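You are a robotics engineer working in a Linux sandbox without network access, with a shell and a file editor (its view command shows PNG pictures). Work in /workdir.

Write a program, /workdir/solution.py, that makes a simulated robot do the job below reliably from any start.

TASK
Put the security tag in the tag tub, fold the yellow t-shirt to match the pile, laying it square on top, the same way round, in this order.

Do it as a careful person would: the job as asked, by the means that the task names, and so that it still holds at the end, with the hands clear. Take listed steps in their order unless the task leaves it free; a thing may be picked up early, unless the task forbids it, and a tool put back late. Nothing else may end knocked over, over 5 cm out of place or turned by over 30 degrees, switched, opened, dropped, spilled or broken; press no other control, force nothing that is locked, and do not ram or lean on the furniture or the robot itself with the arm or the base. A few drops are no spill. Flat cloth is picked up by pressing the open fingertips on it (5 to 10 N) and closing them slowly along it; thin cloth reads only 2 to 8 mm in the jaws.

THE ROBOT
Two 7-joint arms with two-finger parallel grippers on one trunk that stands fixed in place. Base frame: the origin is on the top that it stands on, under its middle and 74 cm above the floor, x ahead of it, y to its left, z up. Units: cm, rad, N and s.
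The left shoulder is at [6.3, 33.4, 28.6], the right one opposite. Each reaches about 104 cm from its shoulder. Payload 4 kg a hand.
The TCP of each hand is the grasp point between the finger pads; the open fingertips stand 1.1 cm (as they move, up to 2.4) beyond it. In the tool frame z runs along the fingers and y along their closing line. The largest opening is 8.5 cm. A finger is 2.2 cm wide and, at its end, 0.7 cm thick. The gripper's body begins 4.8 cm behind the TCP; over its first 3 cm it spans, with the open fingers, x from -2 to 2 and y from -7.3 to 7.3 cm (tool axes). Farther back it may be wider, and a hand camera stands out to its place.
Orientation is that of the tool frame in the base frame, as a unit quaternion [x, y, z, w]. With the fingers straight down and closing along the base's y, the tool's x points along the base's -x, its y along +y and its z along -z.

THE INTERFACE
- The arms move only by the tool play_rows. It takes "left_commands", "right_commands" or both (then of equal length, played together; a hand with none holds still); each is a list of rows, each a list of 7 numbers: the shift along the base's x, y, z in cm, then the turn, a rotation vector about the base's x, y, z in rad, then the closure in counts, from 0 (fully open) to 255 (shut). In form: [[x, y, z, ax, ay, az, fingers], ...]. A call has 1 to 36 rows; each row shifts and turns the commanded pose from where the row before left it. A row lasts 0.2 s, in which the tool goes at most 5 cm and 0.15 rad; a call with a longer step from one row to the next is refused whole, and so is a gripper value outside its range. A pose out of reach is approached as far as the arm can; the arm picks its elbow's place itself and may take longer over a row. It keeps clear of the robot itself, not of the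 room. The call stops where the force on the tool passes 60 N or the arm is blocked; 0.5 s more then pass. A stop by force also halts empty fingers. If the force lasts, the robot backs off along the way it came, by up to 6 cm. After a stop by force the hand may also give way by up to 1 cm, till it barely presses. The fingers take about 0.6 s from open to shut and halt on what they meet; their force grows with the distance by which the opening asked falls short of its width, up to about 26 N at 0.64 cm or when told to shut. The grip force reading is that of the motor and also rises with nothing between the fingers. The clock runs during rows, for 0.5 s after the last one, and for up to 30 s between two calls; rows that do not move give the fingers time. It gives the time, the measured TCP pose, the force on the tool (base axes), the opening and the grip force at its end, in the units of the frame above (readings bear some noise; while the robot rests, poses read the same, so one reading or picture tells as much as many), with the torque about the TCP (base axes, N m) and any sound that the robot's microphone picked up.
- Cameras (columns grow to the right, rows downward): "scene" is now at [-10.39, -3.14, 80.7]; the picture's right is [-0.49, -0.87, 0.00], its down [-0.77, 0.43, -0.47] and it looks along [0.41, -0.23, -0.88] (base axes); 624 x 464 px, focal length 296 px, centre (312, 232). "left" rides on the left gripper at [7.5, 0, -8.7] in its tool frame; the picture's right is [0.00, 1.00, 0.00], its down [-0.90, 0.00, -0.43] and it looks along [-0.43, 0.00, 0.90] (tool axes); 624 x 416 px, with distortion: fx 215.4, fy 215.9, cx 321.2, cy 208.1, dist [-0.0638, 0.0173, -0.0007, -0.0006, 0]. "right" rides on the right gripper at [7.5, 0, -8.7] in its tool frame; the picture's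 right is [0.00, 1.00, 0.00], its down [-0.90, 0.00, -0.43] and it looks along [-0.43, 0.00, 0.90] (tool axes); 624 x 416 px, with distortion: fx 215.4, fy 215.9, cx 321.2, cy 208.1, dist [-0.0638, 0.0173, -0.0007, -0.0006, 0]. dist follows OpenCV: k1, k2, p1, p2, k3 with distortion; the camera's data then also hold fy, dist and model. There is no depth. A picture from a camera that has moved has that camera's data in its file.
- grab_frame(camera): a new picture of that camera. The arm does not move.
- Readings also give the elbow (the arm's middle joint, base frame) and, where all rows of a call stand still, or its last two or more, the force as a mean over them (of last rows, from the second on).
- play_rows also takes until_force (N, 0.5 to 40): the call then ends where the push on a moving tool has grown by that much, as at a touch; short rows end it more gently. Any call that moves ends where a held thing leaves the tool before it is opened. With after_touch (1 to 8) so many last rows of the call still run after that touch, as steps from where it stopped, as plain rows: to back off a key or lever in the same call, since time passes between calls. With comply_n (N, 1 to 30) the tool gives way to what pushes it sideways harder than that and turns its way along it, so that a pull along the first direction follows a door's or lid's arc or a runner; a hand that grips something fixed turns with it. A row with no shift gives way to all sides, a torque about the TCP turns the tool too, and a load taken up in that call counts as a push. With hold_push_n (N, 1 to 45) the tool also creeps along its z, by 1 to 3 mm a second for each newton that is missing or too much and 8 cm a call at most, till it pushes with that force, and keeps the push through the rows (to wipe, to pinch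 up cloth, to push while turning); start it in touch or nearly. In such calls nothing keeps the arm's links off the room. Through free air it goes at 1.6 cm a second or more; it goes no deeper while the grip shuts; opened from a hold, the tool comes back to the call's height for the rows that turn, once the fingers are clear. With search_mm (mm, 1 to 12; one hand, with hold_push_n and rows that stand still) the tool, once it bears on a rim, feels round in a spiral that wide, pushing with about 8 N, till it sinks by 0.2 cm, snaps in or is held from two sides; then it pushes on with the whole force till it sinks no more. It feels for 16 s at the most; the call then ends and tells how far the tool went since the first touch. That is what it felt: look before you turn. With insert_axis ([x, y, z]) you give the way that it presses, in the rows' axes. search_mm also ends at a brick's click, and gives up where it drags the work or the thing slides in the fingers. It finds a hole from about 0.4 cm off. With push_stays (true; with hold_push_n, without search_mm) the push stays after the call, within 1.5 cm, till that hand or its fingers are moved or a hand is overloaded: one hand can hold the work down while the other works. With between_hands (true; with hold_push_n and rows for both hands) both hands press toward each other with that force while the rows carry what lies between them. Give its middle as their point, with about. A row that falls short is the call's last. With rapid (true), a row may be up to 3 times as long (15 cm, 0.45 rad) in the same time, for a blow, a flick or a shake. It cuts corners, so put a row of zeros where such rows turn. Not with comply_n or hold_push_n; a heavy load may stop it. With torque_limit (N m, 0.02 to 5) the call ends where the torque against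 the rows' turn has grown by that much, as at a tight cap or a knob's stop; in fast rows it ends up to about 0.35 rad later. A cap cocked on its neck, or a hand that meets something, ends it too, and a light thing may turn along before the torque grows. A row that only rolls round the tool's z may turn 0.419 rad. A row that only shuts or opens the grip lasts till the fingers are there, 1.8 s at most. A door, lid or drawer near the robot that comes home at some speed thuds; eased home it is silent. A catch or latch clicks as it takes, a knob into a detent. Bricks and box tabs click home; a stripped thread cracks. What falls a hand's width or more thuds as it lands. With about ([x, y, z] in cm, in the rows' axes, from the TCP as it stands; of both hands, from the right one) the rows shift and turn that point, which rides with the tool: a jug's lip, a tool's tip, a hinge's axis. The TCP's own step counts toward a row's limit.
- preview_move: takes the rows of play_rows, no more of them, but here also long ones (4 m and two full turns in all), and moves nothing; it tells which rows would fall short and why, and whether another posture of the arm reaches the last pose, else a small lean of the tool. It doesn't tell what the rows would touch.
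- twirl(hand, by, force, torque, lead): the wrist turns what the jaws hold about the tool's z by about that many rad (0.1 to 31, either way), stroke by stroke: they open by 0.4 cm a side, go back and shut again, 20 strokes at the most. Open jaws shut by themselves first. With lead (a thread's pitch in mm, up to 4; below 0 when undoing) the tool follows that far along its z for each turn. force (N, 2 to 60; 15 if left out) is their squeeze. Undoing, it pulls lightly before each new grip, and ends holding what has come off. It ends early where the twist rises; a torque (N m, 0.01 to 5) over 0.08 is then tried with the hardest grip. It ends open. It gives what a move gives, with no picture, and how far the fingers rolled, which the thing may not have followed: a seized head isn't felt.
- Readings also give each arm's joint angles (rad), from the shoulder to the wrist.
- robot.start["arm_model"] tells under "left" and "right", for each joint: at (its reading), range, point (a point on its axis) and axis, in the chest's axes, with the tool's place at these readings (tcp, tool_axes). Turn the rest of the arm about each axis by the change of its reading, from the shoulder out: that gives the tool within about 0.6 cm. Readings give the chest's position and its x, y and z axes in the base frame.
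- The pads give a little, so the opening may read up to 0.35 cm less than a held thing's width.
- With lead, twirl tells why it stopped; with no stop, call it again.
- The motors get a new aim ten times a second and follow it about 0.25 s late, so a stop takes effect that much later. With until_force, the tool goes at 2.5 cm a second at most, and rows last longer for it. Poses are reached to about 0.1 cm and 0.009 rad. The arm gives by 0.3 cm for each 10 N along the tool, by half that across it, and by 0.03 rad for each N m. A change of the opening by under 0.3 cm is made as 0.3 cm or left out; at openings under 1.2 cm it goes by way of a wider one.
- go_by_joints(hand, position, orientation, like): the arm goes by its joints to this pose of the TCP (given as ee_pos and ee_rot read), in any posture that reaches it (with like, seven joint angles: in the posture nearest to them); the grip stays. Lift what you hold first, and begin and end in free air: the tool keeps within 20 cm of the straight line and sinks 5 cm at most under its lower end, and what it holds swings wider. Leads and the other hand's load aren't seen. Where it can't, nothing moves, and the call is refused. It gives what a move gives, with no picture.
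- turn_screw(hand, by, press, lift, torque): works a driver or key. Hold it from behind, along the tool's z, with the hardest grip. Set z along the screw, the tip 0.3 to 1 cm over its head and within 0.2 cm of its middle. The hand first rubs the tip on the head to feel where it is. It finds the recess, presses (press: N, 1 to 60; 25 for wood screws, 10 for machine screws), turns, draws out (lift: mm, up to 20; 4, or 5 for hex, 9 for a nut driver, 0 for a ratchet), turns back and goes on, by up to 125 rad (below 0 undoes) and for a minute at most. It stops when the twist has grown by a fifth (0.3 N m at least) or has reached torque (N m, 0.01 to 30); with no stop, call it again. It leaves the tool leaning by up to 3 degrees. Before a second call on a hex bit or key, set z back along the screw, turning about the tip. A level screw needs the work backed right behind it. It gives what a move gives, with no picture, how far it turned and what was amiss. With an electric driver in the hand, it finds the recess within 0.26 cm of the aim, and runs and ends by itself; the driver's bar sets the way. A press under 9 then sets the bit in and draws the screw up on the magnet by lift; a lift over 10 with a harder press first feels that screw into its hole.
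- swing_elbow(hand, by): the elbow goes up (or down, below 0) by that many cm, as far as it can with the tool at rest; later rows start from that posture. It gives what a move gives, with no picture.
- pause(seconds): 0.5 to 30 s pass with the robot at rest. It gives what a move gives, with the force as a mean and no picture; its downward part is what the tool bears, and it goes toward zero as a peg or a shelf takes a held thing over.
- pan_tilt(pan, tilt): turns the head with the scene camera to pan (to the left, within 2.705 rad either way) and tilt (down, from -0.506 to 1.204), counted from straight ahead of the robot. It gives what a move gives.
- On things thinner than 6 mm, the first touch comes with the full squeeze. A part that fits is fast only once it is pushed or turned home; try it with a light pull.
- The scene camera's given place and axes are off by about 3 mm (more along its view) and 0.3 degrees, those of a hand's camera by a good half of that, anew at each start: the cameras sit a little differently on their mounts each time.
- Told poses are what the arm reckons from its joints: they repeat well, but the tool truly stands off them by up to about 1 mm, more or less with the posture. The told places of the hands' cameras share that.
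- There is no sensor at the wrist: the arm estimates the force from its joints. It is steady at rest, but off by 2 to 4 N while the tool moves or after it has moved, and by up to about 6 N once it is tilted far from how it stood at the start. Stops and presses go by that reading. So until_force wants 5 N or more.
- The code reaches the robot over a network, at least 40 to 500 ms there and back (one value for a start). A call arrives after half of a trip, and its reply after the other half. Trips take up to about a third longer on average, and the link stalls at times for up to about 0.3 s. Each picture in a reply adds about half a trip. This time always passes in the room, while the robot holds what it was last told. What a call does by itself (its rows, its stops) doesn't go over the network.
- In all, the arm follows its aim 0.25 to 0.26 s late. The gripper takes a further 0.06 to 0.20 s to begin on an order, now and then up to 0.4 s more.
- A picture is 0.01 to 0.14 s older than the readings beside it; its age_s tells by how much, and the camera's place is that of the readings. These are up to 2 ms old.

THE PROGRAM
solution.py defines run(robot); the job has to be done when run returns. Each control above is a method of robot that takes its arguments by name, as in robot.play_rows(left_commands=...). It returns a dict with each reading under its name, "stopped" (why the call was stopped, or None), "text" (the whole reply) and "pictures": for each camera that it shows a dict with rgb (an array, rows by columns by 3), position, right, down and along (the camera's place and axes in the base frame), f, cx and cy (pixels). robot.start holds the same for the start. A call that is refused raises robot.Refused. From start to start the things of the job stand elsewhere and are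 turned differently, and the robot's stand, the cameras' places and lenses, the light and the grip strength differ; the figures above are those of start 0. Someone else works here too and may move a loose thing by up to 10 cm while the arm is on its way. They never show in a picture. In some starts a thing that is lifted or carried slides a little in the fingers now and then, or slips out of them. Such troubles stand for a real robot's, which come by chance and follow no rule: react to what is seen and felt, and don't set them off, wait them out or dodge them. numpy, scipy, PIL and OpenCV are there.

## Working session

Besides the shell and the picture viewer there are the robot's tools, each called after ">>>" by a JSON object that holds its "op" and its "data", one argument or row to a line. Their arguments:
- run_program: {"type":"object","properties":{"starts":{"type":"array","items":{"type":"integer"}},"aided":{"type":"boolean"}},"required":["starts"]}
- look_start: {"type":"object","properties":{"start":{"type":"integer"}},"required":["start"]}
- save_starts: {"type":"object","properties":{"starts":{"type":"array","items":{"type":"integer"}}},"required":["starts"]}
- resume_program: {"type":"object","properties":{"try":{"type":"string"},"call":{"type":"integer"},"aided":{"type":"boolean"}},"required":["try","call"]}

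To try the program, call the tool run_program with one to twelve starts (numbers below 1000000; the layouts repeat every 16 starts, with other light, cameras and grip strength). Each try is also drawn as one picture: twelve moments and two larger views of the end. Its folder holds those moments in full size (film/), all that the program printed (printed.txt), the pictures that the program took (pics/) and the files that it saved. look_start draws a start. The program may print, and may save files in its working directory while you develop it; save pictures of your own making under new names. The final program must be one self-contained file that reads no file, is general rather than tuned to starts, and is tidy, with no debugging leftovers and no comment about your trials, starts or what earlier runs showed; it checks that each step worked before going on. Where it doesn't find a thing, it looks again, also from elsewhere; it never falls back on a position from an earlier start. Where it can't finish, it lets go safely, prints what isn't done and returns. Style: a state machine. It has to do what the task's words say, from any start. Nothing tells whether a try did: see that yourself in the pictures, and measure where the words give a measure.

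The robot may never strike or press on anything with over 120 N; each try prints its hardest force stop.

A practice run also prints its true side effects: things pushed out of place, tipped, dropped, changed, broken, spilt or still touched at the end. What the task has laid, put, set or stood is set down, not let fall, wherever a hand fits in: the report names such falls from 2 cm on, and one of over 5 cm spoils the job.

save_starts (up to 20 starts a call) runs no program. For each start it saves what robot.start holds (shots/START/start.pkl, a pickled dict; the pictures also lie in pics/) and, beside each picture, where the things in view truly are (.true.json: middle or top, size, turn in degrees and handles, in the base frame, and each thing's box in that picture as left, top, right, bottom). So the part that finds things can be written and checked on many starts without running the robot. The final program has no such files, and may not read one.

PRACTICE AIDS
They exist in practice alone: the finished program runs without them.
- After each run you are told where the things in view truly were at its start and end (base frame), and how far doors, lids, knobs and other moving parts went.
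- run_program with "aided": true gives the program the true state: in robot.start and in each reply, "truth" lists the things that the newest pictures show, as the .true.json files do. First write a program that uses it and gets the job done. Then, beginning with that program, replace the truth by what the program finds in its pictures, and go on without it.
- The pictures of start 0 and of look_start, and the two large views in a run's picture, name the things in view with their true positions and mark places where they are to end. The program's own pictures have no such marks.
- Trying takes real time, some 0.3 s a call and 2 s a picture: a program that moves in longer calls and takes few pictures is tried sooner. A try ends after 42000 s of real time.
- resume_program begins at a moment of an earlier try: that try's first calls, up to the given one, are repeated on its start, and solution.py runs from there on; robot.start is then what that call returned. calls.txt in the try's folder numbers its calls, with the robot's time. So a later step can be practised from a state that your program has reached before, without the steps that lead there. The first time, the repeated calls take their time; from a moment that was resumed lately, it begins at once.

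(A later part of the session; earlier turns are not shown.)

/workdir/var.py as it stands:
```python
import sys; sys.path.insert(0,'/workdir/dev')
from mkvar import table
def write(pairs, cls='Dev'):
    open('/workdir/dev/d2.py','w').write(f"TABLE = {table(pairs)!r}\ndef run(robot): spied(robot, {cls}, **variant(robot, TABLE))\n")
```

```bash
cd /workdir; ls; wc -l src/*.py dev/*.py; cat mk.sh; cat plan.py
```

```text
cam.py
chest.py
crop.py
dev
hangv.py
meas.py
mk.sh
mont.py
ov.py
pics
plan.py
pushes.py
runs
shots
solution.py
src
src_019
src_old
stage.py
start0
sur
v
var.py
   384 src/a_base.py
   283 src/b_see.py
   694 src/c_job.py
    25 dev/d1.py
     2 dev/d2.py
    18 dev/e1.py
    14 dev/e2.py
    18 dev/e3.py
    12 dev/e4.py
    33 dev/e5.py
    50 dev/e6.py
   139 dev/e7.py
   157 dev/e8.py
    13 dev/e9.py
   165 dev/lib0.py
   179 dev/lib1.py
     9 dev/mkvar.py
    77 dev/mock.py
    93 dev/spy.py
    27 dev/t_checks.py
    26 dev/t_heap.py
    14 dev/t_pile.py
    13 dev/t_print.py
    34 dev/t_see.py
  2479 total
#!/bin/bash
cd /workdir
cat src/a_base.py src/b_see.py src/c_job.py > solution.py
if [ -n "$1" ]; then cat dev/spy.py dev/$1.py >> solution.py; fi
from var import write
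write([(320,{'SLIP':('take_other_sleeve',1,'first')}),(322,{'SLIP':('take_other_sleeve',1,'first')}),(321,{'SLIP':('spread',1,'right'),'SWING':(10.8,11.3)}),
(323,{'SLIP':('lay_flat',1,'left')}),(325,{'SLIP':('lay_flat',1,'right')}),(329,{'SLIP':('lay_halved',1,'right'),'SWING':(10.8,14.0)}),(327,{'SLIP':('lay_halved',1,'left'),'SWING':(10.8,11.3)}),
(333,{'SLIP':('lay_on_pile',1,'far')}),(324,{'SLIP':('lay_on_pile',1,'near'),'SWING':(10.8,14.0)}),(335,{'FAIL':'inspect'}),(331,{'FAIL':'inspect'}),(334,{'FAIL':'halved','SWING':(10.8,14.0)})])
```

```bash
cd /workdir; cat src/a_base.py
```

```text
"""Puts the security tag in its tub, then folds the t-shirt and lays it on the pile.

Lengths are in cm and angles in degrees, in the base frame. A hand's pose is told by the place of
its closed fingertips, its yaw (the way along the width of the pads, at right angles to the closing
line) and its lean (the way in which the fingers point away from straight down).
"""
from collections import Counter
from contextlib import suppress
from dataclasses import dataclass

import cv2
import numpy as np
from scipy.optimize import least_squares
from scipy.spatial.transform import Rotation

HANDS = ('left', 'right')
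SIDE = {'left': 1, 'right': -1}
OTHER = {'left': 'right', 'right': 'left'}
ACROSS = np.array([0.0, 1.0])

# The robot.
SHOULDER = {hand: np.array([6.0, 33.0 * SIDE[hand], 28.6]) for hand in HANDS}
TIP = 2.4                       # closed fingertips beyond the TCP
WRIST = 33.35                   # wrist centre behind the closed fingertips
UPPER_ARM, FOREARM = 42.1, 31.4
SPAN = (26.5, 70.0)             # usable distance from shoulder to wrist
CAMERA = (7.5, 0.0, -11.1)      # a hand's camera, from the closed fingertips
TWIST = 122.0                   # usable yaw to either side of the wrist's middle
MAST_RADIUS, ARM_RADIUS = 5.5, 5.5
# Balls (x, y, z from the fingertips, radius) that cover hand, camera and wrist.
HAND_BALLS = np.array([[0, 4.5, -7, 2.3], [0, -4.5, -7, 2.3], [0, 0, -13, 4.5], [7.5, 0, -11, 2.8],
                       [-6, 0, -12, 2.0], [0, 0, -20, 4.7], [5.5, 0, -20, 3.5], [0, 0, -27, 4.7]])

# The things: the corners of one half of the outline, along and across, and the height.
TAG_SHAPE = ([(-2.7, 1.0), (2.7, 1.0)], 1.5)
TUB_SHAPE = ([(-5.4, 4.6), (-4.6, 5.4), (4.6, 5.4), (5.4, 4.6)], 5.0)
PILE_SHAPE = ([(-10.3, 7.4), (-9.4, 8.3), (8.6, 8.5), (10.9, 4.9)], 6.3)
PILE_LENGTH, PILE_WIDTH, PILE_TOP = 22.9, 18.9, PILE_SHAPE[1]
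FOLD_TOP = PILE_TOP + 2.6       # with the folded shirt on it
PRINT_PLACE = (-3.2, 0.0)       # of the print on that shirt, along and across the pile


class Trouble(Exception):
    """A step did not go as it was meant to."""


# ---------------------------------------------------------------- geometry

def wrap(angle):
    return (angle + 180.0) % 360.0 - 180.0


def unit(angle):
    return np.stack([np.cos(np.radians(angle)), np.sin(np.radians(angle))], -1)


def heading(vector):
    vector = np.asarray(vector)
    return np.degrees(np.arctan2(vector[..., 1], vector[..., 0]))


def norm(vector):
    return np.linalg.norm(vector, axis=-1)


def excess(value):
    return np.maximum(value, 0.0)


def tilting(lean):
    lean = np.radians(lean)
    return Rotation.from_rotvec(np.stack([lean[..., 1], -lean[..., 0], 0 * lean[..., 0]], -1))


def orientation(yaw, lean):
    return tilting(lean) * Rotation.from_euler('z', yaw, degrees=True) * Rotation.from_quat([0, 1, 0, 0])


def yaw_and_lean(rotation):
    axis = rotation.apply([0, 0, 1])
    lean = unit(heading(axis)) * np.degrees(np.arccos(np.clip(-axis[2], -1, 1)))
    return np.degrees((orientation(0, lean).inv() * rotation).as_rotvec()[2]) * -1, lean


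def finger_axis(lean):
    lean = np.radians(lean)
    angle = norm(lean)[..., None]
    return np.concatenate([lean * np.sinc(angle / np.pi), -np.cos(angle)], -1)


def closure(opening):
    """Gripper counts for an opening; 0 shuts with full force."""
    if opening <= 0:
        return 255
    return float(np.interp(opening, [0, 2.7, 4.5, 5.2, 8.5], [228, 172, 120, 100, 0]))


def shortening(opening):
    """How far the fingertips draw back as they open."""
    return float(np.interp(opening, [0, 2, 3.5, 5.2, 7, 8.5], [0, 0.02, 0.1, 0.3, 0.75, 1.3]))


# ---------------------------------------------------------------- reach

LEANS = np.array([(a, b) for a in range(-72, 73, 2) for b in range(-72, 73, 2) if np.hypot(a, b) <= 72], float)


def middle_yaw(hand, tip, lean):
    """The yaw at which the last joint stands in the middle of its range."""
    wrist = np.asarray(tip[:3], float) - WRIST * finger_axis(lean)
    return heading(wrist - SHOULDER[hand]) + 180.0


def strain(hand, tip, leans, roomy=False):
    """For each lean, by how much the arm would be out of reach or too near to the robot itself.

    With `roomy` the upper arm also keeps from standing upright, where the arm may change its posture.
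    """
    shoulder = SHOULDER[hand]
    axes = finger_axis(leans)
    wrists = tip - WRIST * axes
    span = norm(wrists - shoulder)
    total = excess(SPAN[0] - span) + excess(span - SPAN[1])
    if roomy:
        total += excess(FOREARM + 5 - norm(wrists - shoulder - (0, 0, UPPER_ARM)))
    for back, radius in ((6, 4), (12, 6), (20, 6), (27, 5), (WRIST, 5.5)):
        spots = tip - back * axes
        own = np.hypot(norm(spots[:, :2] - shoulder[:2]), excess(spots[:, 2] - 33))
        other = norm(spots[:, :2] - SHOULDER[OTHER[hand]][:2])
        total += excess(radius + MAST_RADIUS + 0.5 - norm(spots[:, :2]))
        total += excess(radius + ARM_RADIUS + 0.5 - own) + excess(radius + ARM_RADIUS + 2 - other)
    arm = wrists[:, :2] - shoulder[:2]
    share = np.clip(-(arm @ shoulder[:2]) / np.maximum(norm(arm) ** 2, 1e-6), 0, 1)
    total += excess(2 * MAST_RADIUS - norm(shoulder[:2] + share[:, None] * arm))
    return total + 20 * ((wrists[:, 0] < shoulder[0]) & (wrists[:, 1] * SIDE[hand] < 0))


def reachable_lean(hand, tips, wish=(0, 0), stiff=None, roomy=False):
    """The lean nearest to the wish that suits one place or several; changes along the heading `stiff` count more."""
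    wish = np.asarray(wish, float)
    leans = np.vstack([wish, LEANS])
    worst = np.max([strain(hand, tip[:3], leans, roomy) for tip in np.atleast_2d(tips)], axis=0)
    cost = norm(leans - wish) + 40 * worst
    if stiff is not None:
        cost += 3 * np.abs((leans - wish) @ unit(stiff))
    return leans[np.argmin(cost)]


def easier_yaw(hand, tip, yaw, lean=None):
    """Of a yaw and its opposite, the one that twists the wrist less."""
    middle = middle_yaw(hand, tip, reachable_lean(hand, tip) if lean is None else lean)
    return middle + wrap(2 * (yaw - middle)) / 2


def plan_grip(hand, tip, yaws, posts=()):
    """The cheapest (cost, yaw, lean) for the fingertips at `tip`, clear of posts (xy, radius, height)."""
    tip = np.asarray(tip, float)
    posts = [((0, 0), MAST_RADIUS, 99), *((SHOULDER[h][:2], ARM_RADIUS, 35) for h in HANDS), *posts]
    leans = LEANS[norm(LEANS) <= 52]
    base = norm(leans) + 40 * strain(hand, tip, leans)
    middle = middle_yaw(hand, tip, leans)
    plans = []
    for yaw in yaws:
        twist = np.abs(wrap(yaw - middle))
        cost = base + 2 * np.abs(leans @ unit(yaw + 90)) + 0.05 * twist + 3 * excess(twist - TWIST)
        balls = tip + np.einsum('nij,kj->nki', orientation(yaw, leans).as_matrix(), HAND_BALLS[:, :3])
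        radii = HAND_BALLS[:, 3] + 1.0
        cost += 20 * excess(radii - balls[..., 2]).sum(1)
        for centre, radius, height in posts:
            gap = np.hypot(excess(norm(balls[..., :2] - centre) - radius), excess(balls[..., 2] - height))
            cost += 20 * excess(radii - gap).sum(1)
        plans.append((cost.min(), yaw, leans[np.argmin(cost)]))
    return min(plans, key=lambda plan: plan[0])


def doorway(hand, state):
    """The nearest state in front of the mast and the arms' bases, where a hand has room to turn."""
    state = state.copy()
    if state[0] < 22:
        out = state[1] * SIDE[hand]
        limit = 16 + 2 * excess(state[0] - 8)
        out = max(out, 56) if out > 33 else np.clip(out, -limit, limit)
        state[:2] = 32 if 0 < out < 33 else 24, out * SIDE[hand]
    return state


def route(hand, start, end):
    """States that lead over the things, on an arc round the shoulder."""
    lifted = [np.array([*state[:2], max(state[2], 15), *state[3:]]) for state in (start, end)]
    if norm(end[:2] - start[:2]) < 12 and abs(end[3] - start[3]) < 20:
        return [start, lifted[0], *[lifted[1]] * 10, end]
    pivot = SHOULDER[hand][:2]
    first, last = (doorway(hand, state) for state in lifted)
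    polar = np.array([(norm(state[:2] - pivot), heading(state[:2] - pivot)) for state in (first, last)])
    arc = []
    for share in np.linspace(0, 1, 5):
        state = first + share * (last - first)
        radius, bearing = polar[0] + share * (polar[1] - polar[0])
        bulge = min(1.0, norm(last[:2] - first[:2]) * min(share, 1 - share) / 12)
        state[:2] = pivot + (radius + bulge * (np.clip(radius, 40, 46) - radius)) * unit(bearing)
        state[0] = min(state[0], max(44.0, last[0]))
        state[4:6] = reachable_lean(hand, state, state[4:6], roomy=True)
        middle = middle_yaw(hand, state, state[4:6])
        state[3] = middle + np.clip(state[3] - middle, -TWIST - 20, TWIST + 20)
        arc.append(state)
    out, back = np.linspace(lifted[0], arc[0], 4)[1:-1], np.linspace(arc[-1], lifted[1], 4)[1:-1]
    for state in (*out, *back):
        state[4:6] = reachable_lean(hand, state, state[4:6])
    return [start, lifted[0], *out, *arc, *back, lifted[1], end]


# ---------------------------------------------------------------- motion

@dataclass
class To:
    """A waypoint; what is left out stays as it is. The lean is a wish unless `exact` is set."""
    at: object = None
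    z: float = None
    by: object = None
    yaw: float = None
    lean: object = None
    opening: float = None
    exact: bool = False


class Arms:
    """Moves the hands along waypoints. A state is [x, y, z, yaw, lean x, lean y, closure]."""

    def __init__(self, robot):
        self.robot = robot
        self.reading = dict(robot.start)
        self.state, self.wish = {}, {}
        for hand in HANDS:
            gripping = self.reading[hand + '_finger_force'] > 15
            self.state[hand] = np.array([*self.pose(hand), closure(0 if gripping else self.opening(hand))])
            self.wish[hand] = self.state[hand][4:6].copy()

    def call(self, control, **arguments):
        reply = getattr(self.robot, control)(**arguments)
        self.reading.update(reply)
        return reply

    def opening(self, hand):
        return self.reading[hand + '_grip_width']

    def tip(self, hand):
        return self.state[hand][:3].copy()

    def yaw(self, hand):
        return self.state[hand][3]

    def lean(self, hand):
        return self.state[hand][4:6].copy()

    def pose(self, hand):
        """The measured pose, with the yaw counted on as far as the wrist is wound."""
        yaw, lean = yaw_and_lean(Rotation.from_quat(self.reading[hand + '_ee_rot']))
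        tip = np.array(self.reading[hand + '_ee_pos']) + TIP * finger_axis(lean)
        wound = middle_yaw(hand, tip, lean) - SIDE[hand] * np.degrees(self.reading[hand + '_joint angles'][6])
        return np.array([*tip, wound + wrap(yaw - wound), *lean])

    def targets(self, hand, waypoints):
        states = [self.state[hand].copy()]
        for point in waypoints:
            state = states[-1].copy()
            if point.at is not None:
                state[:len(point.at)] = point.at
            if point.z is not None:
                state[2] = point.z
            if point.by is not None:
                state[:3] += point.by
            if point.lean is not None:
                state[4:6] = self.wish[hand] = np.array(point.lean, float)
            if not point.exact:
                state[4:6] = reachable_lean(hand, state, self.wish[hand])
            if point.yaw is not None:
                middle = middle_yaw(hand, state, state[4:6])
                state[3] = middle + wrap(point.yaw - middle)
            if point.opening is not None:
                state[6] = closure(point.opening)
            states.append(state)
        return states

    @staticmethod
    def rows(states):
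        turns = [orientation(state[3], state[4:6]) for state in states]
        places = [state[:3] - TIP * finger_axis(state[4:6]) for state in states]
        return [[*map(float, places[i] - places[i - 1]), *map(float, (turns[i] * turns[i - 1].inv()).as_rotvec()),
                 int(round(states[i][6]))] for i in range(1, len(states))]

    def move(self, paths, **settings):
        """Plays the hands' waypoints together."""
        self.follow({hand: self.targets(hand, path) for hand, path in paths.items()}, **settings)

    def follow(self, targets, step=4.5, least=1, most=36, **options):
        """Plays the hands' states together: at most `step` cm a row, `least` rows a leg or more, `most` rows a call."""
        legs = max(map(len, targets.values())) - 1
        steps, counts = np.broadcast_to(step, legs), np.broadcast_to(least, legs)
        tracks = {hand: [states[0]] for hand, states in targets.items()}
        for leg in range(legs):
            ends = {hand: (states[min(leg, len(states) - 1)], states[min(leg + 1, len(states) - 1)])
                    for hand, states in targets.items()}
            count = max(counts[leg], *(int(np.ceil(max(norm(b[:3] - a[:3]) / steps[leg], norm(b[3:6] - a[3:6]) / 8.4,
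                                                       abs(b[6] - a[6]) / 255) - 1e-6))
                                       for a, b in ends.values()))
            while count:
                parts = {hand: list(np.linspace(a, b, count + 1)) for hand, (a, b) in ends.items()}
                if all(norm(row[:3]) < 4.95 and norm(row[3:6]) < 0.149
                       for part in parts.values() for row in self.rows(part)):
                    for hand, part in parts.items():
                        tracks[hand] += part[1:]
                    break
                count += 1
        total = max(map(len, tracks.values())) - 1
        for first in range(0, total, most):
            self.play({hand: track[first:first + most + 1] for hand, track in tracks.items()}, options)

    def send(self, tracks, options):
        return self.call('play_rows', **{hand + '_commands': self.rows(track) for hand, track in tracks.items()},
                         **options)

    def remainder(self, tracks):
        """What is left of the tracks after a call that was broken off."""
        self.call('pause', seconds=0.5)
        poses = {hand: self.pose(hand) for hand in tracks}
        done = np.argmin(sum(norm(np.array(track)[:, :3] - poses[hand][:3]) for hand, track in tracks.items()))
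        for hand, track in tracks.items():
            self.state[hand] = np.array([*poses[hand], track[done][6]])
        return {hand: [self.state[hand], *track[max(done, 1):]] for hand, track in tracks.items()}

    def play(self, tracks, options):
        try:
            reply = self.send(tracks, options)
        except self.robot.Refused as refusal:
            print(f'going on from where the hands are, since {refusal}')
            reply = self.send(self.remainder(tracks), options)
        misses = []
        for hand, track in tracks.items():
            state, pose = track[-1].copy(), self.pose(hand)
            miss = norm(state[:3] - pose[:3])
            pressing = norm(self.reading[hand + '_force']) > 4
            if reply['stopped'] or miss > (1.5 if pressing else 0.4):
                state[:6] = pose
            self.state[hand] = state
            misses.append(miss)
        if max(misses) > 2.5 or (reply['stopped'] and 'until_force' not in options):
            raise Trouble(reply['stopped'] or f'a hand stopped {max(misses):.1f} cm short')

    def go(self, hand, *waypoints, **settings):
        self.move({hand: waypoints}, **settings)

    def travel(self, goals):
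        """Takes hands through free air to their goals, and leaves the arms in the plain elbow-up posture."""
        routes = {hand: route(hand, *self.targets(hand, [goal])) for hand, goal in goals.items()}
        try:
            self.follow(routes, step=4.9, least=0)
        except Trouble as trouble:
            print(f'going by the joints, since {trouble}')
        for hand, states in routes.items():
            self.settle(hand, states[-1])

    def settle(self, hand, state):
        """Goes to a state by the joints, unless the arm stands there in the plain posture."""
        middle = middle_yaw(hand, state, state[4:6])
        plain = -SIDE[hand] * np.radians([middle - 180, 0, 0, 0, 0, 0, state[3] - middle]) + (0, 0.4, 0, 1.6, 0, 1.1, 0)
        joints = self.reading[hand + '_joint angles']
        arrived = norm(self.tip(hand) - state[:3]) < 1.5 and abs(self.yaw(hand) - state[3]) < 5
        if arrived and max(abs(joints[i] - plain[i]) for i in (0, 2)) < 1.5 and abs(joints[4]) < 2.0:
            return
        if not arrived and self.tip(hand)[2] < 12:
            self.go(hand, To(z=15, exact=True))
        try:
            self.call('go_by_joints', hand=hand, like=[float(v) for v in plain],
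                      position=[float(v) for v in state[:3] - TIP * finger_axis(state[4:6])],
                      orientation=[float(v) for v in orientation(state[3], state[4:6]).as_quat()])
        except self.robot.Refused:
            if not arrived:
                raise
        self.state[hand][:6] = self.pose(hand)

    def look(self, camera, height=0.0):
        return View(self.call('grab_frame', camera=camera)['pictures'][camera], height)
```

```bash
cd /workdir; cat src/b_see.py
```

```text
# ---------------------------------------------------------------- seeing

CELL = 0.2
CELLS = np.stack(np.meshgrid(np.arange(-16, 72, CELL), np.arange(-86, 86, CELL), indexing='ij'), -1)


def disc(radius):
    return cv2.getStructuringElement(cv2.MORPH_ELLIPSE, (2 * round(radius / CELL) + 1,) * 2)


def grown(mask, radius):
    return cv2.dilate(mask.astype(np.uint8), disc(radius)) > 0


def opened(mask, radius):
    return cv2.morphologyEx(mask.astype(np.uint8), cv2.MORPH_OPEN, disc(radius)) > 0


def closed(mask, radius):
    return cv2.morphologyEx(mask.astype(np.uint8), cv2.MORPH_CLOSE, disc(radius)) > 0


def area(mask):
    return np.count_nonzero(mask) * CELL ** 2


def filled(mask, convex=False):
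    outlines = cv2.findContours(mask.astype(np.uint8), cv2.RETR_EXTERNAL, cv2.CHAIN_APPROX_SIMPLE)[0]
    if convex and outlines:
        outlines = [cv2.convexHull(np.vstack(outlines))]
    return cv2.drawContours(np.zeros(mask.shape, np.uint8), outlines, -1, 1, cv2.FILLED) > 0


def blobs(mask, smallest, largest=np.inf):
    """The connected parts of a mask whose area lies in a range, the biggest first."""
    _, labels, stats, _ = cv2.connectedComponentsWithStats(mask.astype(np.uint8))
    areas = stats[:, cv2.CC_STAT_AREA] * CELL ** 2
    return [labels == i for i in np.argsort(-areas) if i and smallest <= areas[i] <= largest]


def near(centre, radius):
    return norm(CELLS - np.asarray(centre)[:2]) <= radius


class View:
    """A picture cast onto a level plane, sorted into the colours of the things."""

    def __init__(self, picture, height=0.0):
        self.picture, self.height = picture, height
        self.eye = np.array(picture['position'], float)
        rays = np.dstack([CELLS, np.full(CELLS.shape[:2], height)]) - self.eye
        depth = rays @ np.array(picture['along'])
        x, y = (rays @ np.array(picture[axis]) / np.maximum(depth, 1.0) for axis in ('right', 'down'))
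        k1, k2, p1, p2, k3 = picture.get('dist', (0, 0, 0, 0, 0))
        square = np.minimum(x * x + y * y, 6.0)
        gain = 1 + k1 * square + k2 * square ** 2 + k3 * square ** 3
        x, y = (x * gain + 2 * p1 * x * y + p2 * (square + 2 * x * x),
                y * gain + 2 * p2 * x * y + p1 * (square + 2 * y * y))
        columns = (picture['cx'] + picture['f'] * x - 0.5).astype(np.float32)
        rows = (picture['cy'] + picture.get('fy', picture['f']) * y - 0.5).astype(np.float32)
        rgb = cv2.GaussianBlur(np.asarray(picture['rgb'], np.float32), (3, 3), 0.6)
        self.rgb = cv2.remap(rgb, columns, rows, cv2.INTER_LINEAR) * (depth > 1.0)[..., None]
        red, green, blue = np.moveaxis(self.rgb, -1, 0) + 1.0
        self.lit = self.rgb.max(-1) > 35
        self.bright = red
        self.blueness = np.log(blue / red)
        self.red = self.lit & (green < 0.6 * red) & (blue < 0.6 * red)
        self.yellow = self.lit & (blue < 0.52 * red) & (green >= 0.6 * red) & (green < 1.1 * red)
        bluish = self.lit & (self.blueness > -0.05) & (CELLS[..., 0] > 0) & (CELLS[..., 0] < 38)
        self.table_blue = np.median(self.blueness[bluish]) if bluish.any() else 0.15
        self.table = self.lit & (self.blueness > self.table_blue - 0.11)

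    def on_table(self, blob):
        """The share of a blob's surroundings that is table."""
        return self.table[grown(blob, 2.0) & ~filled(grown(blob, 1.0))].mean()

    def print_on(self, blob, convex=False):
        """The blue print that a yellow blob shows; in a convex blob it may reach to the edge."""
        parts = blobs(opened(filled(blob, convex) & self.lit & (self.blueness > 0.1), 0.2), 1.0)
        return parts[0] if parts else np.zeros_like(blob)

    def lowered(self, points, z):
        """Where points that are seen on this plane lie if their height is z."""
        return self.eye[:2] + (points - self.eye[:2]) * (self.eye[2] - z) / (self.eye[2] - self.height)


@dataclass
class Box:
    centre: np.ndarray
    yaw: float
    misfit: float


def silhouette(view, shape, pose):
    """Where the corners of an upright thing at (x, y, yaw) are seen."""
    half, height = shape
    corners = np.vstack([half, np.array(half) * (1, -1)])
    foot = pose[:2] + corners @ np.array([unit(pose[2]), unit(pose[2] + 90)])
    eye = view.eye
    return np.vstack([eye[:2] + (foot - eye[:2]) * (eye[2] - view.height) / (eye[2] - z) for z in (0, height)])


def fit_box(view, blob, shape, yaws=range(0, 180, 30)):
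    """The place at which an upright thing of that shape gives the outline of the blob."""
    ways = unit(np.arange(0, 360, 10))
    seen = (CELLS[blob] @ ways.T).max(0)

    def misfit(pose):
        return (silhouette(view, shape, pose) @ ways.T).max(0) - seen

    middle = view.lowered(CELLS[blob].mean(0), shape[1] / 2)
    best = min((least_squares(misfit, [*middle, yaw], loss='soft_l1', f_scale=0.5, x_scale=[1, 1, 10])
                for yaw in yaws), key=lambda fit: fit.cost)
    return Box(best.x[:2], wrap(best.x[2]), float(np.sqrt(np.mean(best.fun ** 2))))


def best_of(boxes):
    return min((box for box in boxes if box is not None), key=lambda box: box.misfit, default=None)


def find_tub(view):
    shapes = [filled(blob, convex=True) for blob in blobs(closed(view.red, 0.6), 30, 600)]
    return best_of(fit_box(view, shape, TUB_SHAPE) for shape in shapes if view.on_table(shape) > 0.3)


def white_on_table(view):
    """What is both brighter and less blue than the table round it."""
    small = cv2.resize(view.bright, None, fx=0.2, fy=0.2, interpolation=cv2.INTER_AREA)
    level = cv2.resize(cv2.medianBlur(np.clip(small, 0, 255).astype(np.uint8), 13), view.bright.shape[::-1])
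    pale = (view.blueness < view.table_blue - 0.07) & (view.blueness > -0.45)
    return pale & (view.bright > 1.22 * level) & ~grown(view.red | view.yellow, 0.5)


def find_tag(view, within=None):
    """The white blob that is most like the tag: of its outline, bright, and with table all round it."""
    boxes = []
    for blob in blobs(closed(white_on_table(view), 0.4), 6, 45):
        if within is None or within[blob].any():
            contrast = view.bright[blob].mean() / view.bright[grown(blob, 2.0) & ~grown(blob, 1.0)].mean()
            box = fit_box(view, blob, TAG_SHAPE)
            box.misfit += 2 * (1 - view.on_table(blob)) + 2 * excess(1.5 - contrast)
            boxes.append(box)
    return best_of(box for box in boxes if box.misfit < 1.6)


def tub_holds_tag(view):
    for blob in blobs(closed(view.red, 0.6), 30, 600):
        inside = ~grown(~filled(blob, convex=True), 0.8)
        level = np.median(view.bright[blob])
        if blobs(opened(inside & (view.blueness > -0.45) & (view.bright > 0.7 * level), 0.5), 3.5, 40):
            return True
    return False


def garments(view, without=False):
    """The yellow things on the table."""
    return [blob for blob in blobs(opened(closed(view.yellow, 0.4) & ~np.asarray(without), 0.4), 60)
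            if view.on_table(blob) > 0.25]


def find_pile(view, without=False):
    """The pile, with its yaw toward the collar, which lies opposite the print."""
    boxes = []
    for blob in garments(view, without):
        mark = view.print_on(blob)
        if area(mark) > 6:
            box = fit_box(view, blob, PILE_SHAPE)
            away = box.centre - view.lowered(CELLS[mark].mean(0), PILE_TOP)
            boxes.append(fit_box(view, blob, PILE_SHAPE, heading(away) + np.array([-20, 0, 20])))
    return best_of(boxes)


def garment_at(view, spot):
    around = near(spot, 14)
    blob = max(garments(view), key=lambda blob: area(blob & around), default=around & False)
    if not (blob & around).any():
        raise Trouble('the pile is not to be seen')
    return blob


def find_topped_pile(view, pile):
    """The outline of the pile with the shirt on it, near to where the pile was last."""
    return fit_box(view, garment_at(view, pile.centre), (PILE_SHAPE[0], FOLD_TOP), [pile.yaw])


def find_shirt(view, pile):
    """The biggest yellow thing on the table other than the pile."""
    cells = np.round((silhouette(view, PILE_SHAPE, (*pile.centre, pile.yaw)) - CELLS[0, 0]) / CELL)
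    covered = cv2.fillConvexPoly(np.zeros(CELLS.shape[:2], np.uint8), cv2.convexHull(np.int32(cells[:, ::-1])), 1)
    return next((filled(blob) for blob in garments(view, grown(covered, 1.4))), None)


def find_ends(shirt):
    """The narrow ends that stick out of a heap, the longest first, each as (tip, heading inward)."""
    core = opened(shirt, 4.4)
    depth = cv2.distanceTransform((~core).astype(np.uint8), cv2.DIST_L2, 5) * CELL
    ends = []
    for lobe in blobs(shirt & (depth > 0.5), 1.5):
        points, longest = CELLS[lobe], depth[lobe].max()
        outer = points[depth[lobe] > 0.6 * longest].mean(0)
        inward = heading(CELLS[shirt & near(outer, 6.0)].mean(0) - outer)
        behind = np.percentile((points - outer) @ unit(inward), 2)
        ends.append((longest * np.sqrt(area(lobe)), outer + behind * unit(inward), inward))
    return [end[1:] for end in sorted(ends, key=lambda end: -end[0])]


def farthest_end(shirt, way):
    """The end of the cloth that lies farthest along a heading, as (tip, heading inward)."""
    points = CELLS[shirt]
    reach = points @ unit(way)
    outer = points[reach > reach.max() - 1.5].mean(0)
    inward = heading(CELLS[shirt & near(outer, 5.0)].mean(0) - outer)
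    return outer - 0.4 * unit(inward), inward


def front_edge(view, y):
    """How far ahead the table ends, or the end of the view."""
    band = np.abs(CELLS[0, :, 1] - y) < 25
    clear = view.lit & ~grown(view.yellow | view.red, 1.0)
    profile = np.ma.median(np.ma.masked_array(view.blueness, ~clear)[:, band], axis=1).filled(view.table_blue)
    reach = round(2.0 / CELL)
    fall = np.convolve(profile, [-1] * reach + [1] * reach, 'same') / reach
    xs = CELLS[:, 0, 0]
    fall[(xs < 30) | (xs > xs[-1] - 3)] = 0
    return xs[np.argmax(fall)] if fall.max() > 0.06 else xs[-1]


class Outline:
    """A shirt that lies with its collar toward +x or -x: `down` runs from the collar, `across` from the middle."""

    def __init__(self, mask, way):
        points = CELLS[mask]
        self.way = way
        along, across = points[:, 0] * way, points[:, 1]
        self.middle = np.median(across)
        self.collar = np.percentile(along[np.abs(across - self.middle) < 7], 99.7)
        self.down, self.across = self.collar - along, across - self.middle

    def spot(self, across, down):
        return np.array([self.way * (self.collar - down), self.middle + across])

    def side(self, side, first, last):
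        """How far the cloth mostly reaches to one side between two levels."""
        return np.median([(side * self.across)[np.abs(self.down - level) < 0.3].max(initial=0.0)
                          for level in np.linspace(first, last, 5)])

    def top(self, across):
        """The level at which the cloth begins."""
        return self.down[np.abs(self.across - across) < 0.8].min(initial=50.0)

    def bottom(self, across):
        """The level at which the cloth ends."""
        return self.down[np.abs(self.across - across) < 0.8].max(initial=0.0)

    def waist(self):
        """The level of the fold at the waist, its middle and its width."""
        level = self.bottom(0.0)
        left, right = (self.side(side, level - 3.5, level - 1.0) for side in (1, -1))
        return level, (left - right) / 2, left + right

    def doubled(self, shortest, longest):
        """Whether the shirt lies folded once, straight across and to a length in that range."""
        level, middle, width = self.waist()
        skew = self.bottom(middle + 11) - self.bottom(middle - 11)
        return shortest < level < longest and 28.5 < width < 37 and abs(skew) < 2.6


def fault_of_fold(view, pile):
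    """What is amiss with the shirt on the pile, if anything. The view is cast onto the shirt's height."""
    blob = garment_at(view, pile.centre)
    mark = view.print_on(blob, convex=True)
    axes = unit(pile.yaw + np.array([0, 90])).T
    over = np.abs((CELLS[blob] - pile.centre) @ axes).max(0) - (PILE_LENGTH / 2, PILE_WIDTH / 2)
    if over.max() > 1.9:
        return f'it sticks out by {over.max():.1f} cm'
    if area(mark) < 26:
        return 'its print is not all on top'
    points = (CELLS[mark] - pile.centre) @ axes
    off = np.abs(points.mean(0) - PRINT_PLACE).max()
    if off > 2.4:
        return f'it lies {off:.1f} cm off'
    turn = abs(wrap(2 * heading(np.linalg.eigh(np.cov(points.T))[1][:, 0]))) / 2
    return f'it is turned by {turn:.0f} degrees' if turn > 13 else None
```

```bash
cd /workdir; sed -n 1,360p src/c_job.py
```

```text
# ---------------------------------------------------------------- the job

class Job:
    """A state machine: each state does one step, checks it and names the next state."""

    TRIES = 15                  # of any one state
    REDOS = 4                   # new beginnings with the shirt, after which a flawed fold is left as it is
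    CARRYING = ('take_other_sleeve', 'spread', 'lay_flat', 'lay_halved', 'lay_on_pile', 'drag_out')
    HEM_DOWN = {-1: 0.6, 1: 2.0}    # how far below the collar the hem is put down, by the way of the pile's collar
    SHIFT = {-1: 1.1, 1: 0.3}   # how far toward its collar the shirt is held over the pile, likewise
    SIDE_OPENING = 5.5          # of the pinches on the shirt's side
    # For the pinch at the collar's end of that side and the one at the waist:
    FOLD = (9.7, 9.9)           # how far from the shirt's middle it is
    SWING = (10.8, 12.8)        # how far it goes out beyond the pile's middle
    FINISH = (6.5, 7.2)         # how far it comes back before it opens
    # For the hand on the pile's side and the other one:
    SPLAY = (10.0, -3.0)        # its forward lean in the pinch
    SIDE_LEAN = (0.0, 42.0)     # its outward lean over the pile
    LAG = (0.0, 0.9)            # how far the cloth stays behind it for that lean
    SLANT = 11.0                # of a hand that pushes the pile

    def __init__(self, robot):
        self.robot, self.arms = robot, Arms(robot)
        self.tries, self.setbacks = Counter(), Counter()
        self.tag_done = self.shirt_done = False
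        self.edge = self.wall = None            # where the table ends, and what stands there
        self.scene_shifts = []                  # hand cameras against the head camera
        self.tag = self.tub = self.head_tag = self.head_tub = self.tag_hand = self.tag_width = None
        self.decoys = np.zeros(CELLS.shape[:2], bool)
        self.pile = self.home = None            # the pile as it lies now and as it lay at first
        self.topping = None                     # what the shirt on it adds to its outline
        self.beside_pile = False                # cloth that is not to be taken for the pile
        self.near = self.far = self.collar = None   # the hand on the pile's side, the other, the collar's way along x
        self.lane_y = self.fold_y = self.land_x = 0.0
        self.first = 'left'                     # the hand that has the shirt, or is to take it
        self.taker = None                       # the hand that is to take it next, if not the other one
        self.aim = None                         # the heading in which the end to be taken lies, if known
        self.drags = 0                          # how often it has to be dragged out before that end is a cuff
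        self.turn = self.half = 0.0             # the turn that a held sleeve needs; half the span between pinches
        self.holds = {}                         # hand -> (place along the shirt's side, which end)

    def run(self):
        state = 'survey'
        while state:
            self.tries[state] += 1
            if self.tries[state] > self.TRIES:
                state = self.give_up(state)
                continue
            try:
                state = getattr(self, state)()
            except (Trouble, self.robot.Refused) as trouble:
                print(f'{state}: {trouble}')
                state = self.recover(state)
        self.report()

    # -------- helpers

    def scene(self, height=0.5):
        """The head camera's view, shifted to agree with the hand cameras."""
        picture = dict(self.arms.call('grab_frame', camera='scene')['pictures']['scene'])
        if self.scene_shifts:
            picture['position'] = np.array(picture['position']) + (*np.mean(self.scene_shifts, 0), 0)
        return View(picture, height)

    def compare(self, from_head, from_hand):
        if from_head and from_head.misfit < 0.7 and norm(from_hand.centre - from_head.centre) < 1.8:
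            self.scene_shifts.append(from_hand.centre - from_head.centre)

    def park(self, *hands):
        """Takes empty hands out of the camera's way, to the sides."""
        self.arms.travel({hand: To((40, 58 * SIDE[hand], 28), yaw=195 if hand == 'left' else 165, lean=(0, 0))
                          for hand in hands or HANDS})

    def look_at(self, hand, spot, height=0.0, distance=40.0):
        """The view of a hand's camera onto a spot, past the fingers, from the side away from the shoulder."""
        bearing = np.clip(heading(spot - SHOULDER[hand][:2]), -55, 55)
        leans = -np.array([0, 5, -5, 10, -10, 15, -20, 20, -30, 25, 30, 35, 40])[:, None] * unit(bearing)
        tips = np.array([*spot, height]) - orientation(bearing + 180, leans).apply(
            CAMERA + distance * np.array([-0.21, 0, 0.98]))
        best = np.argmin([strain(hand, tip, lean[None], roomy=True)[0] for tip, lean in zip(tips, leans)])
        self.arms.travel({hand: To(tips[best], yaw=bearing + 180, lean=leans[best])})
        return self.arms.look(hand, height)

    def pinch(self, grips, opening=5.0, level=0.0):
        """Presses the open fingertips on the cloth and shuts them along it. grips: hand -> (xy, yaw, lean)."""
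        approach, closing = {}, {}
        for hand, (spot, yaw, wish) in grips.items():
            lean = reachable_lean(hand, (*spot, level), wish, stiff=yaw + 90)
            axis = finger_axis(lean)
            rest = np.array([*spot, level + 1.1 * abs(axis[:2] @ unit(yaw)) - 0.05])
            skew = abs(axis[:2] @ unit(yaw + 90))

            def at(width, lift=0.0):
                return rest + axis * shortening(width) + (0, 0, lift + skew * (width / 2 + 0.7))

            approach[hand] = To(at(opening), z=level + 15, yaw=yaw, lean=lean, opening=opening)
            closing[hand] = [To(at(opening, 2.5), lean=lean, exact=True), To(at(opening, 1.0), exact=True),
                             To(at(opening), exact=True)]
            for i, width in enumerate(np.linspace(opening, 0, 6)[1:]):
                wiggle = (*(0.06 * (-1) ** i * unit(yaw)), 0)
                closing[hand].append(To(at(width) + wiggle, opening=width, exact=True))
            closing[hand].append(To(by=(0, 0, 0.15), exact=True))
        if np.ptp([grip[0] for grip in grips.values()], axis=0).max() > 22:
            self.arms.travel(approach)
        else:
            for hand in grips:
                self.arms.travel({hand: approach[hand]})
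        self.arms.move(closing, least=[1, 1, 2, 1, 1, 1, 1, 1, 2])
        return self.holding(*grips)

    def holding(self, *hands):
        return all(self.arms.state[hand][6] == 255 and self.arms.opening(hand) > 0.09 for hand in hands or HANDS)

    def let_go(self, ways):
        """Opens the pinches and draws the fingers off the cloth. ways: hand -> level step to take meanwhile."""
        paths = {}
        for hand, way in ways.items():
            lean = self.arms.lean(hand)
            back = -finger_axis(lean)
            paths[hand] = [To(by=(*(0.3 * way), 0.3), opening=2.8, exact=True),
                           To(by=1.8 * back + (*way, 0), exact=True),
                           To(by=3.5 * back + (*way, 3.5), exact=True)]
        self.arms.move(paths, least=[3, 2, 2])

    def abreast(self, y, half, *points):
        """Paths for both hands, side by side about the line y. points: (x, z, lean forward)."""
        return {hand: [To((x, y + SIDE[hand] * half, z), yaw=180 - 90 * SIDE[hand], lean=(lean, 0))
                       for x, z, lean in points] for hand in HANDS}

    def shirt(self, view):
        mask = find_shirt(view, self.pile)
        if mask is None:
            raise Trouble('the shirt is not to be seen')
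        return mask

    # -------- finding the things

    def lookouts(self, first='left'):
        """Views of the table from the hands, one after the other."""
        for x, y in ((20, 55), (18, 15), (36, 30), (4, 55)):
            for hand in (first, OTHER[first]):
                yield self.look_at(hand, np.array([x, y * SIDE[hand]]), distance=46)
                self.park(hand)

    def survey(self):
        """Finds the tag and the tub."""
        self.park()
        self.arms.call('pan_tilt', pan=0.0, tilt=1.15)
        scene = self.scene(0.0)
        self.edge = front_edge(scene, 0.0)
        self.wall = self.edge if self.edge > 52 else 90.0
        self.tag = self.head_tag = find_tag(scene, ~self.decoys)
        self.tub = self.head_tub = find_tub(scene)
        if not self.tag and self.tub and tub_holds_tag(scene):
            return 'check_tag'
        views = self.lookouts()
        while not (self.tag and self.tub and self.tub.misfit < 2):
            view = next(views, None)
            if view is None:
                break
            self.tag = self.tag or find_tag(view, ~self.decoys)
            self.tub = best_of([self.tub, find_tub(view)])
        if not self.tub:
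            return 'survey'
        self.park()
        return 'take_tag' if self.tag else 'check_tag'

    # -------- the tag

    def plan_tag(self, hand, about=None):
        """Cost, yaw, lean and opening of the best grip on the tag: by its sides, or else by its ends."""
        plans = []
        for turn, extra, opening in ((0, 0, 5.0), (180, 0, 5.0), (90, 35, 8.2), (270, 35, 8.2)):
            if about is None or abs(wrap(self.tag.yaw + turn - about)) <= 45:
                cost, yaw, lean = plan_grip(hand, (*self.tag.centre, 0.5), [self.tag.yaw + turn],
                                            [(self.tub.centre, 7.0, TUB_SHAPE[1])])
                plans.append((cost + extra, yaw, lean, opening))
        return min(plans, key=lambda plan: plan[0])

    def plan_tub(self, hand):
        return plan_grip(hand, (*self.tub.centre, 1.5), self.tub.yaw + np.arange(0, 360, 45))

    def take_tag(self):
        """Grips the tag low on its sides."""
        hand = self.tag_hand = min(HANDS, key=lambda h: self.plan_tag(h)[0] + self.plan_tub(h)[0] + self.setbacks[h])
        self.setbacks[hand] += 25
        for _ in range(4):
            _, yaw, lean, opening = self.plan_tag(hand)
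            self.arms.travel({hand: To(self.tag.centre - 6 * finger_axis(lean)[:2], z=15, yaw=yaw, lean=lean,
                                       opening=opening)})
            seen = find_tag(self.arms.look(hand), near(self.tag.centre, 14))
            if seen is None:
                self.decoys = near(self.tag.centre, 4)
                return 'survey'
            moved, self.tag = norm(seen.centre - self.tag.centre), seen
            if moved < 2.5:
                break
        self.compare(self.head_tag, self.tag)
        _, yaw, lean, opening = self.plan_tag(hand, self.arms.yaw(hand))
        axis = finger_axis(lean)

        def at(width):
            lowest = 1.1 * abs(axis[:2] @ unit(yaw)) + (width / 2 + 0.7) * abs(axis[:2] @ unit(yaw + 90))
            return np.array([*(self.tag.centre + 0.6 * axis[:2]), 0.25 + lowest]) + axis * shortening(width)

        self.arms.go(hand, To(at(opening) - 3 * axis + (0, 0, 3), yaw=yaw, lean=lean, opening=opening, exact=True),
                     To(at(opening), exact=True), To(at(opening - 1.8), opening=opening - 1.8, exact=True),
                     To(exact=True), To(opening=0, exact=True), To(exact=True), least=[1, 3, 3, 1, 2, 2])
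        self.tag_width = self.arms.opening(hand)
        if not 1.2 < self.tag_width < 6.2:
            self.arms.go(hand, To(opening=opening, exact=True), To(z=15), least=[3, 1])
            return 'survey'
        self.arms.go(hand, To(by=-3 * axis + (0, 0, 3), exact=True), To(z=15))
        return 'place_tag'

    def place_tag(self):
        """Lowers the tag till it touches the tub's bottom, and lets go."""
        hand = self.tag_hand
        for _ in range(4):
            _, yaw, lean = self.plan_tub(hand)
            self.arms.travel({hand: To(self.tub.centre, z=17, yaw=yaw, lean=lean)})
            if self.arms.opening(hand) < 1.0:
                return 'survey'
            seen = find_tub(self.arms.look(hand))
            if seen is None or seen.misfit > 1.5:
                seen = best_of([seen, find_tub(self.look_at(hand, self.tub.centre)), find_tub(self.scene(0.0))])
            if seen is None:
                raise Trouble('the tub is not to be seen')
            moved, self.tub = norm(seen.centre - self.tub.centre), seen
            if moved < 2.5 and norm(self.arms.tip(hand)[:2] - seen.centre) < 3:
                break
        else:
            return 'place_tag'
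        self.compare(self.head_tub, self.tub)
        axis = finger_axis(lean)
        tip = np.array([*(self.tub.centre + 2.2 * axis[:2]), 0.8])
        out = axis / axis[2] * (0.5, 0.5, 1)
        self.arms.go(hand, To(tip + 7 * out, lean=lean, exact=True), To(tip, z=4.0, exact=True))
        self.arms.go(hand, To(tip, exact=True), step=0.5, until_force=7)
        self.arms.go(hand, To(by=(0, 0, 0.3), opening=self.tag_width + 1.4, exact=True),
                     To(by=8 * out, exact=True), To(z=19), least=[4, 3, 1])
        return 'check_tag'

    def check_tag(self):
        """Looks into the tub."""
        hand = self.tag_hand or min(HANDS, key=lambda h: self.plan_tub(h)[0])
        above = norm(self.arms.tip(hand)[:2] - self.tub.centre) < 6
        self.tag_done = ((above and tub_holds_tag(self.arms.look(hand)))
                         or tub_holds_tag(self.look_at(hand, self.tub.centre, distance=32)))
        self.park(hand)
        return 'plan_lane' if self.tag_done else 'survey'

    # -------- the pile

    def look_at_pile(self):
        """Measures the pile from above."""
        for distance in (42, 46, 50):
            view = self.look_at(self.near, self.pile.centre, distance=distance + 10 * bool(self.topping))
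            seen = self.find_topped(view) if self.topping else find_pile(view, self.beside_pile)
            if seen and seen.misfit < 1.5:
                moved, self.pile = norm(seen.centre - self.pile.centre), seen
                if seen.misfit < 0.9 and moved < 6:
                    self.home = self.home or Box(seen.centre.copy(), seen.yaw, seen.misfit)
                    return
        raise Trouble('the pile is not clearly to be seen')

    def find_topped(self, view):
        """The pile with the shirt on it, allowing for what the shirt adds to its outline."""
        seen = find_topped_pile(view, self.pile)
        return Box(seen.centre - self.topping.centre, seen.yaw - self.topping.yaw,
                   0.5 * abs(seen.misfit - self.topping.misfit))

    def plan_lane(self):
        """Chooses the strip of table between tub and pile in which the shirt is laid out."""
        self.pile = find_pile(self.scene(0.0))
        views = self.lookouts('left' if self.tub.centre[1] < 0 else 'right')
        while not (self.pile and self.pile.misfit < 0.9):
            view = next(views, None)
            if view is None:
                return 'plan_lane'
            self.pile = find_pile(view)
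        side = np.sign(self.pile.centre[1] - self.tub.centre[1])
        self.near, self.far = HANDS if side > 0 else HANDS[::-1]
        self.collar = np.sign(unit(self.pile.yaw)[0])
        self.first = 'right' if self.collar > 0 else 'left'
        self.land_x = min(self.wall - 32.5, 28.0) if self.collar > 0 else min(self.edge - 1.0, 43.0)
        tub_x, tub_y = self.tub.centre * (1, side)
        self.lane_y = side * max(tub_y + 29.0, -2.0)
        self.fold_y = side * max(tub_y + np.interp(self.land_x - tub_x, (20, 26), (29, 26)), -2.0)
        if side * (self.pile.centre[1] - self.lane_y) < 31:
            self.look_at_pile()
            self.push_pile(self.pile_axes()[1], side * (self.pile.centre[1] - self.lane_y) - 34)
        self.park()
        return 'take_sleeve'

    def pile_axes(self):
        """The ways along the pile as it lay at first, forward and toward the shirt. Pushes along them don't turn it."""
        askew = wrap(2 * self.home.yaw) / 2
        return unit(askew), unit(askew - 90 * SIDE[self.near])

    def push_pile(self, way, distance):
        """Slides the pile with the flat sides of the open fingers, if the hand has room, and looks at it again."""
        hand, way, distance = self.near, way * np.sign(distance), abs(distance)
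        if distance < 2.0:
            return
        half = (PILE_LENGTH if abs(way @ unit(self.pile.yaw)) > 0.7 else PILE_WIDTH) / 2
        touch = self.pile.centre - (half + 1.1) * way
        yaw = easier_yaw(hand, (*(touch + way * distance / 2), 1), heading(way), self.SLANT * way)
        if touch[0] + 16.5 > self.wall and unit(yaw)[0] < -0.5:
            yaw += 180

        def at(travel, lift=0.0):
            spot = touch + travel * way
            room = np.degrees(np.arcsin(np.clip((self.wall - 6.5 - spot[0]) / WRIST, 0, 1))) if way[0] < -0.5 else 90
            lean = reachable_lean(hand, (*spot, 1), min(self.SLANT, room) * way, stiff=heading(way))
            axis = finger_axis(lean)
            lowest = 3.7 * abs(axis[:2] @ unit(yaw + 90)) + 1.1 * abs(axis[:2] @ way)
            return To(np.array([*spot, lowest + lift + 0.35]) + shortening(6.0) * axis, yaw=yaw, lean=lean,
                      opening=6.0, exact=True)

        push = [at(travel) for travel in np.linspace(-1.5, distance, int(distance // 3) + 2)]
        if max(norm(point.lean) for point in (at(-3.0), *push)) > 32:
            return
        self.arms.travel({hand: at(-3.0, 15)})
        self.arms.go(hand, at(-3.0, 6), at(-2.8))
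        self.arms.go(hand, *push, step=1.5)
        self.pile.centre = self.pile.centre + distance * way
        with suppress(Trouble):
            self.arms.go(hand, at(distance - 2.5))
        self.arms.go(hand, at(distance - 3.0, 8), To(z=16))
        self.look_at_pile()

    def fetch_pile(self):
        """Slides the pile next to the shirt, where both hands reach it."""
        shirt = self.shirt(self.scene())
        self.beside_pile = grown(shirt, 1.3)
        self.look_at_pile()
        forward, inward = self.pile_axes()
        goal = np.array([min(self.edge - 11.0, self.wall - 30.5, 31.0), self.fold_y + 32.0 * SIDE[self.near]])
        if abs(self.pile.centre[1]) > 46:
            self.push_pile(forward, excess((goal - self.pile.centre) @ forward))
        offsets = CELLS[shirt] - self.pile.centre
        gap = (offsets @ inward)[np.abs(offsets @ forward) < PILE_LENGTH / 2 + 1].min(initial=99) - PILE_WIDTH / 2
        self.push_pile(inward, excess(min(gap - 1.5, (goal[1] - self.pile.centre[1]) / inward[1])))
        self.beside_pile = False
        self.park(self.near)
        return 'take_side'

    def return_pile(self):
        """Slides the pile back to where it lay."""
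        if self.home:
            self.look_at_pile()
            for way in self.pile_axes()[::-1]:
                self.push_pile(way, (self.home.centre - self.pile.centre) @ way)
            if norm(self.home.centre - self.pile.centre) > 3.0:
                return 'return_pile'
        return 'finish'

    # -------- spreading the shirt
```

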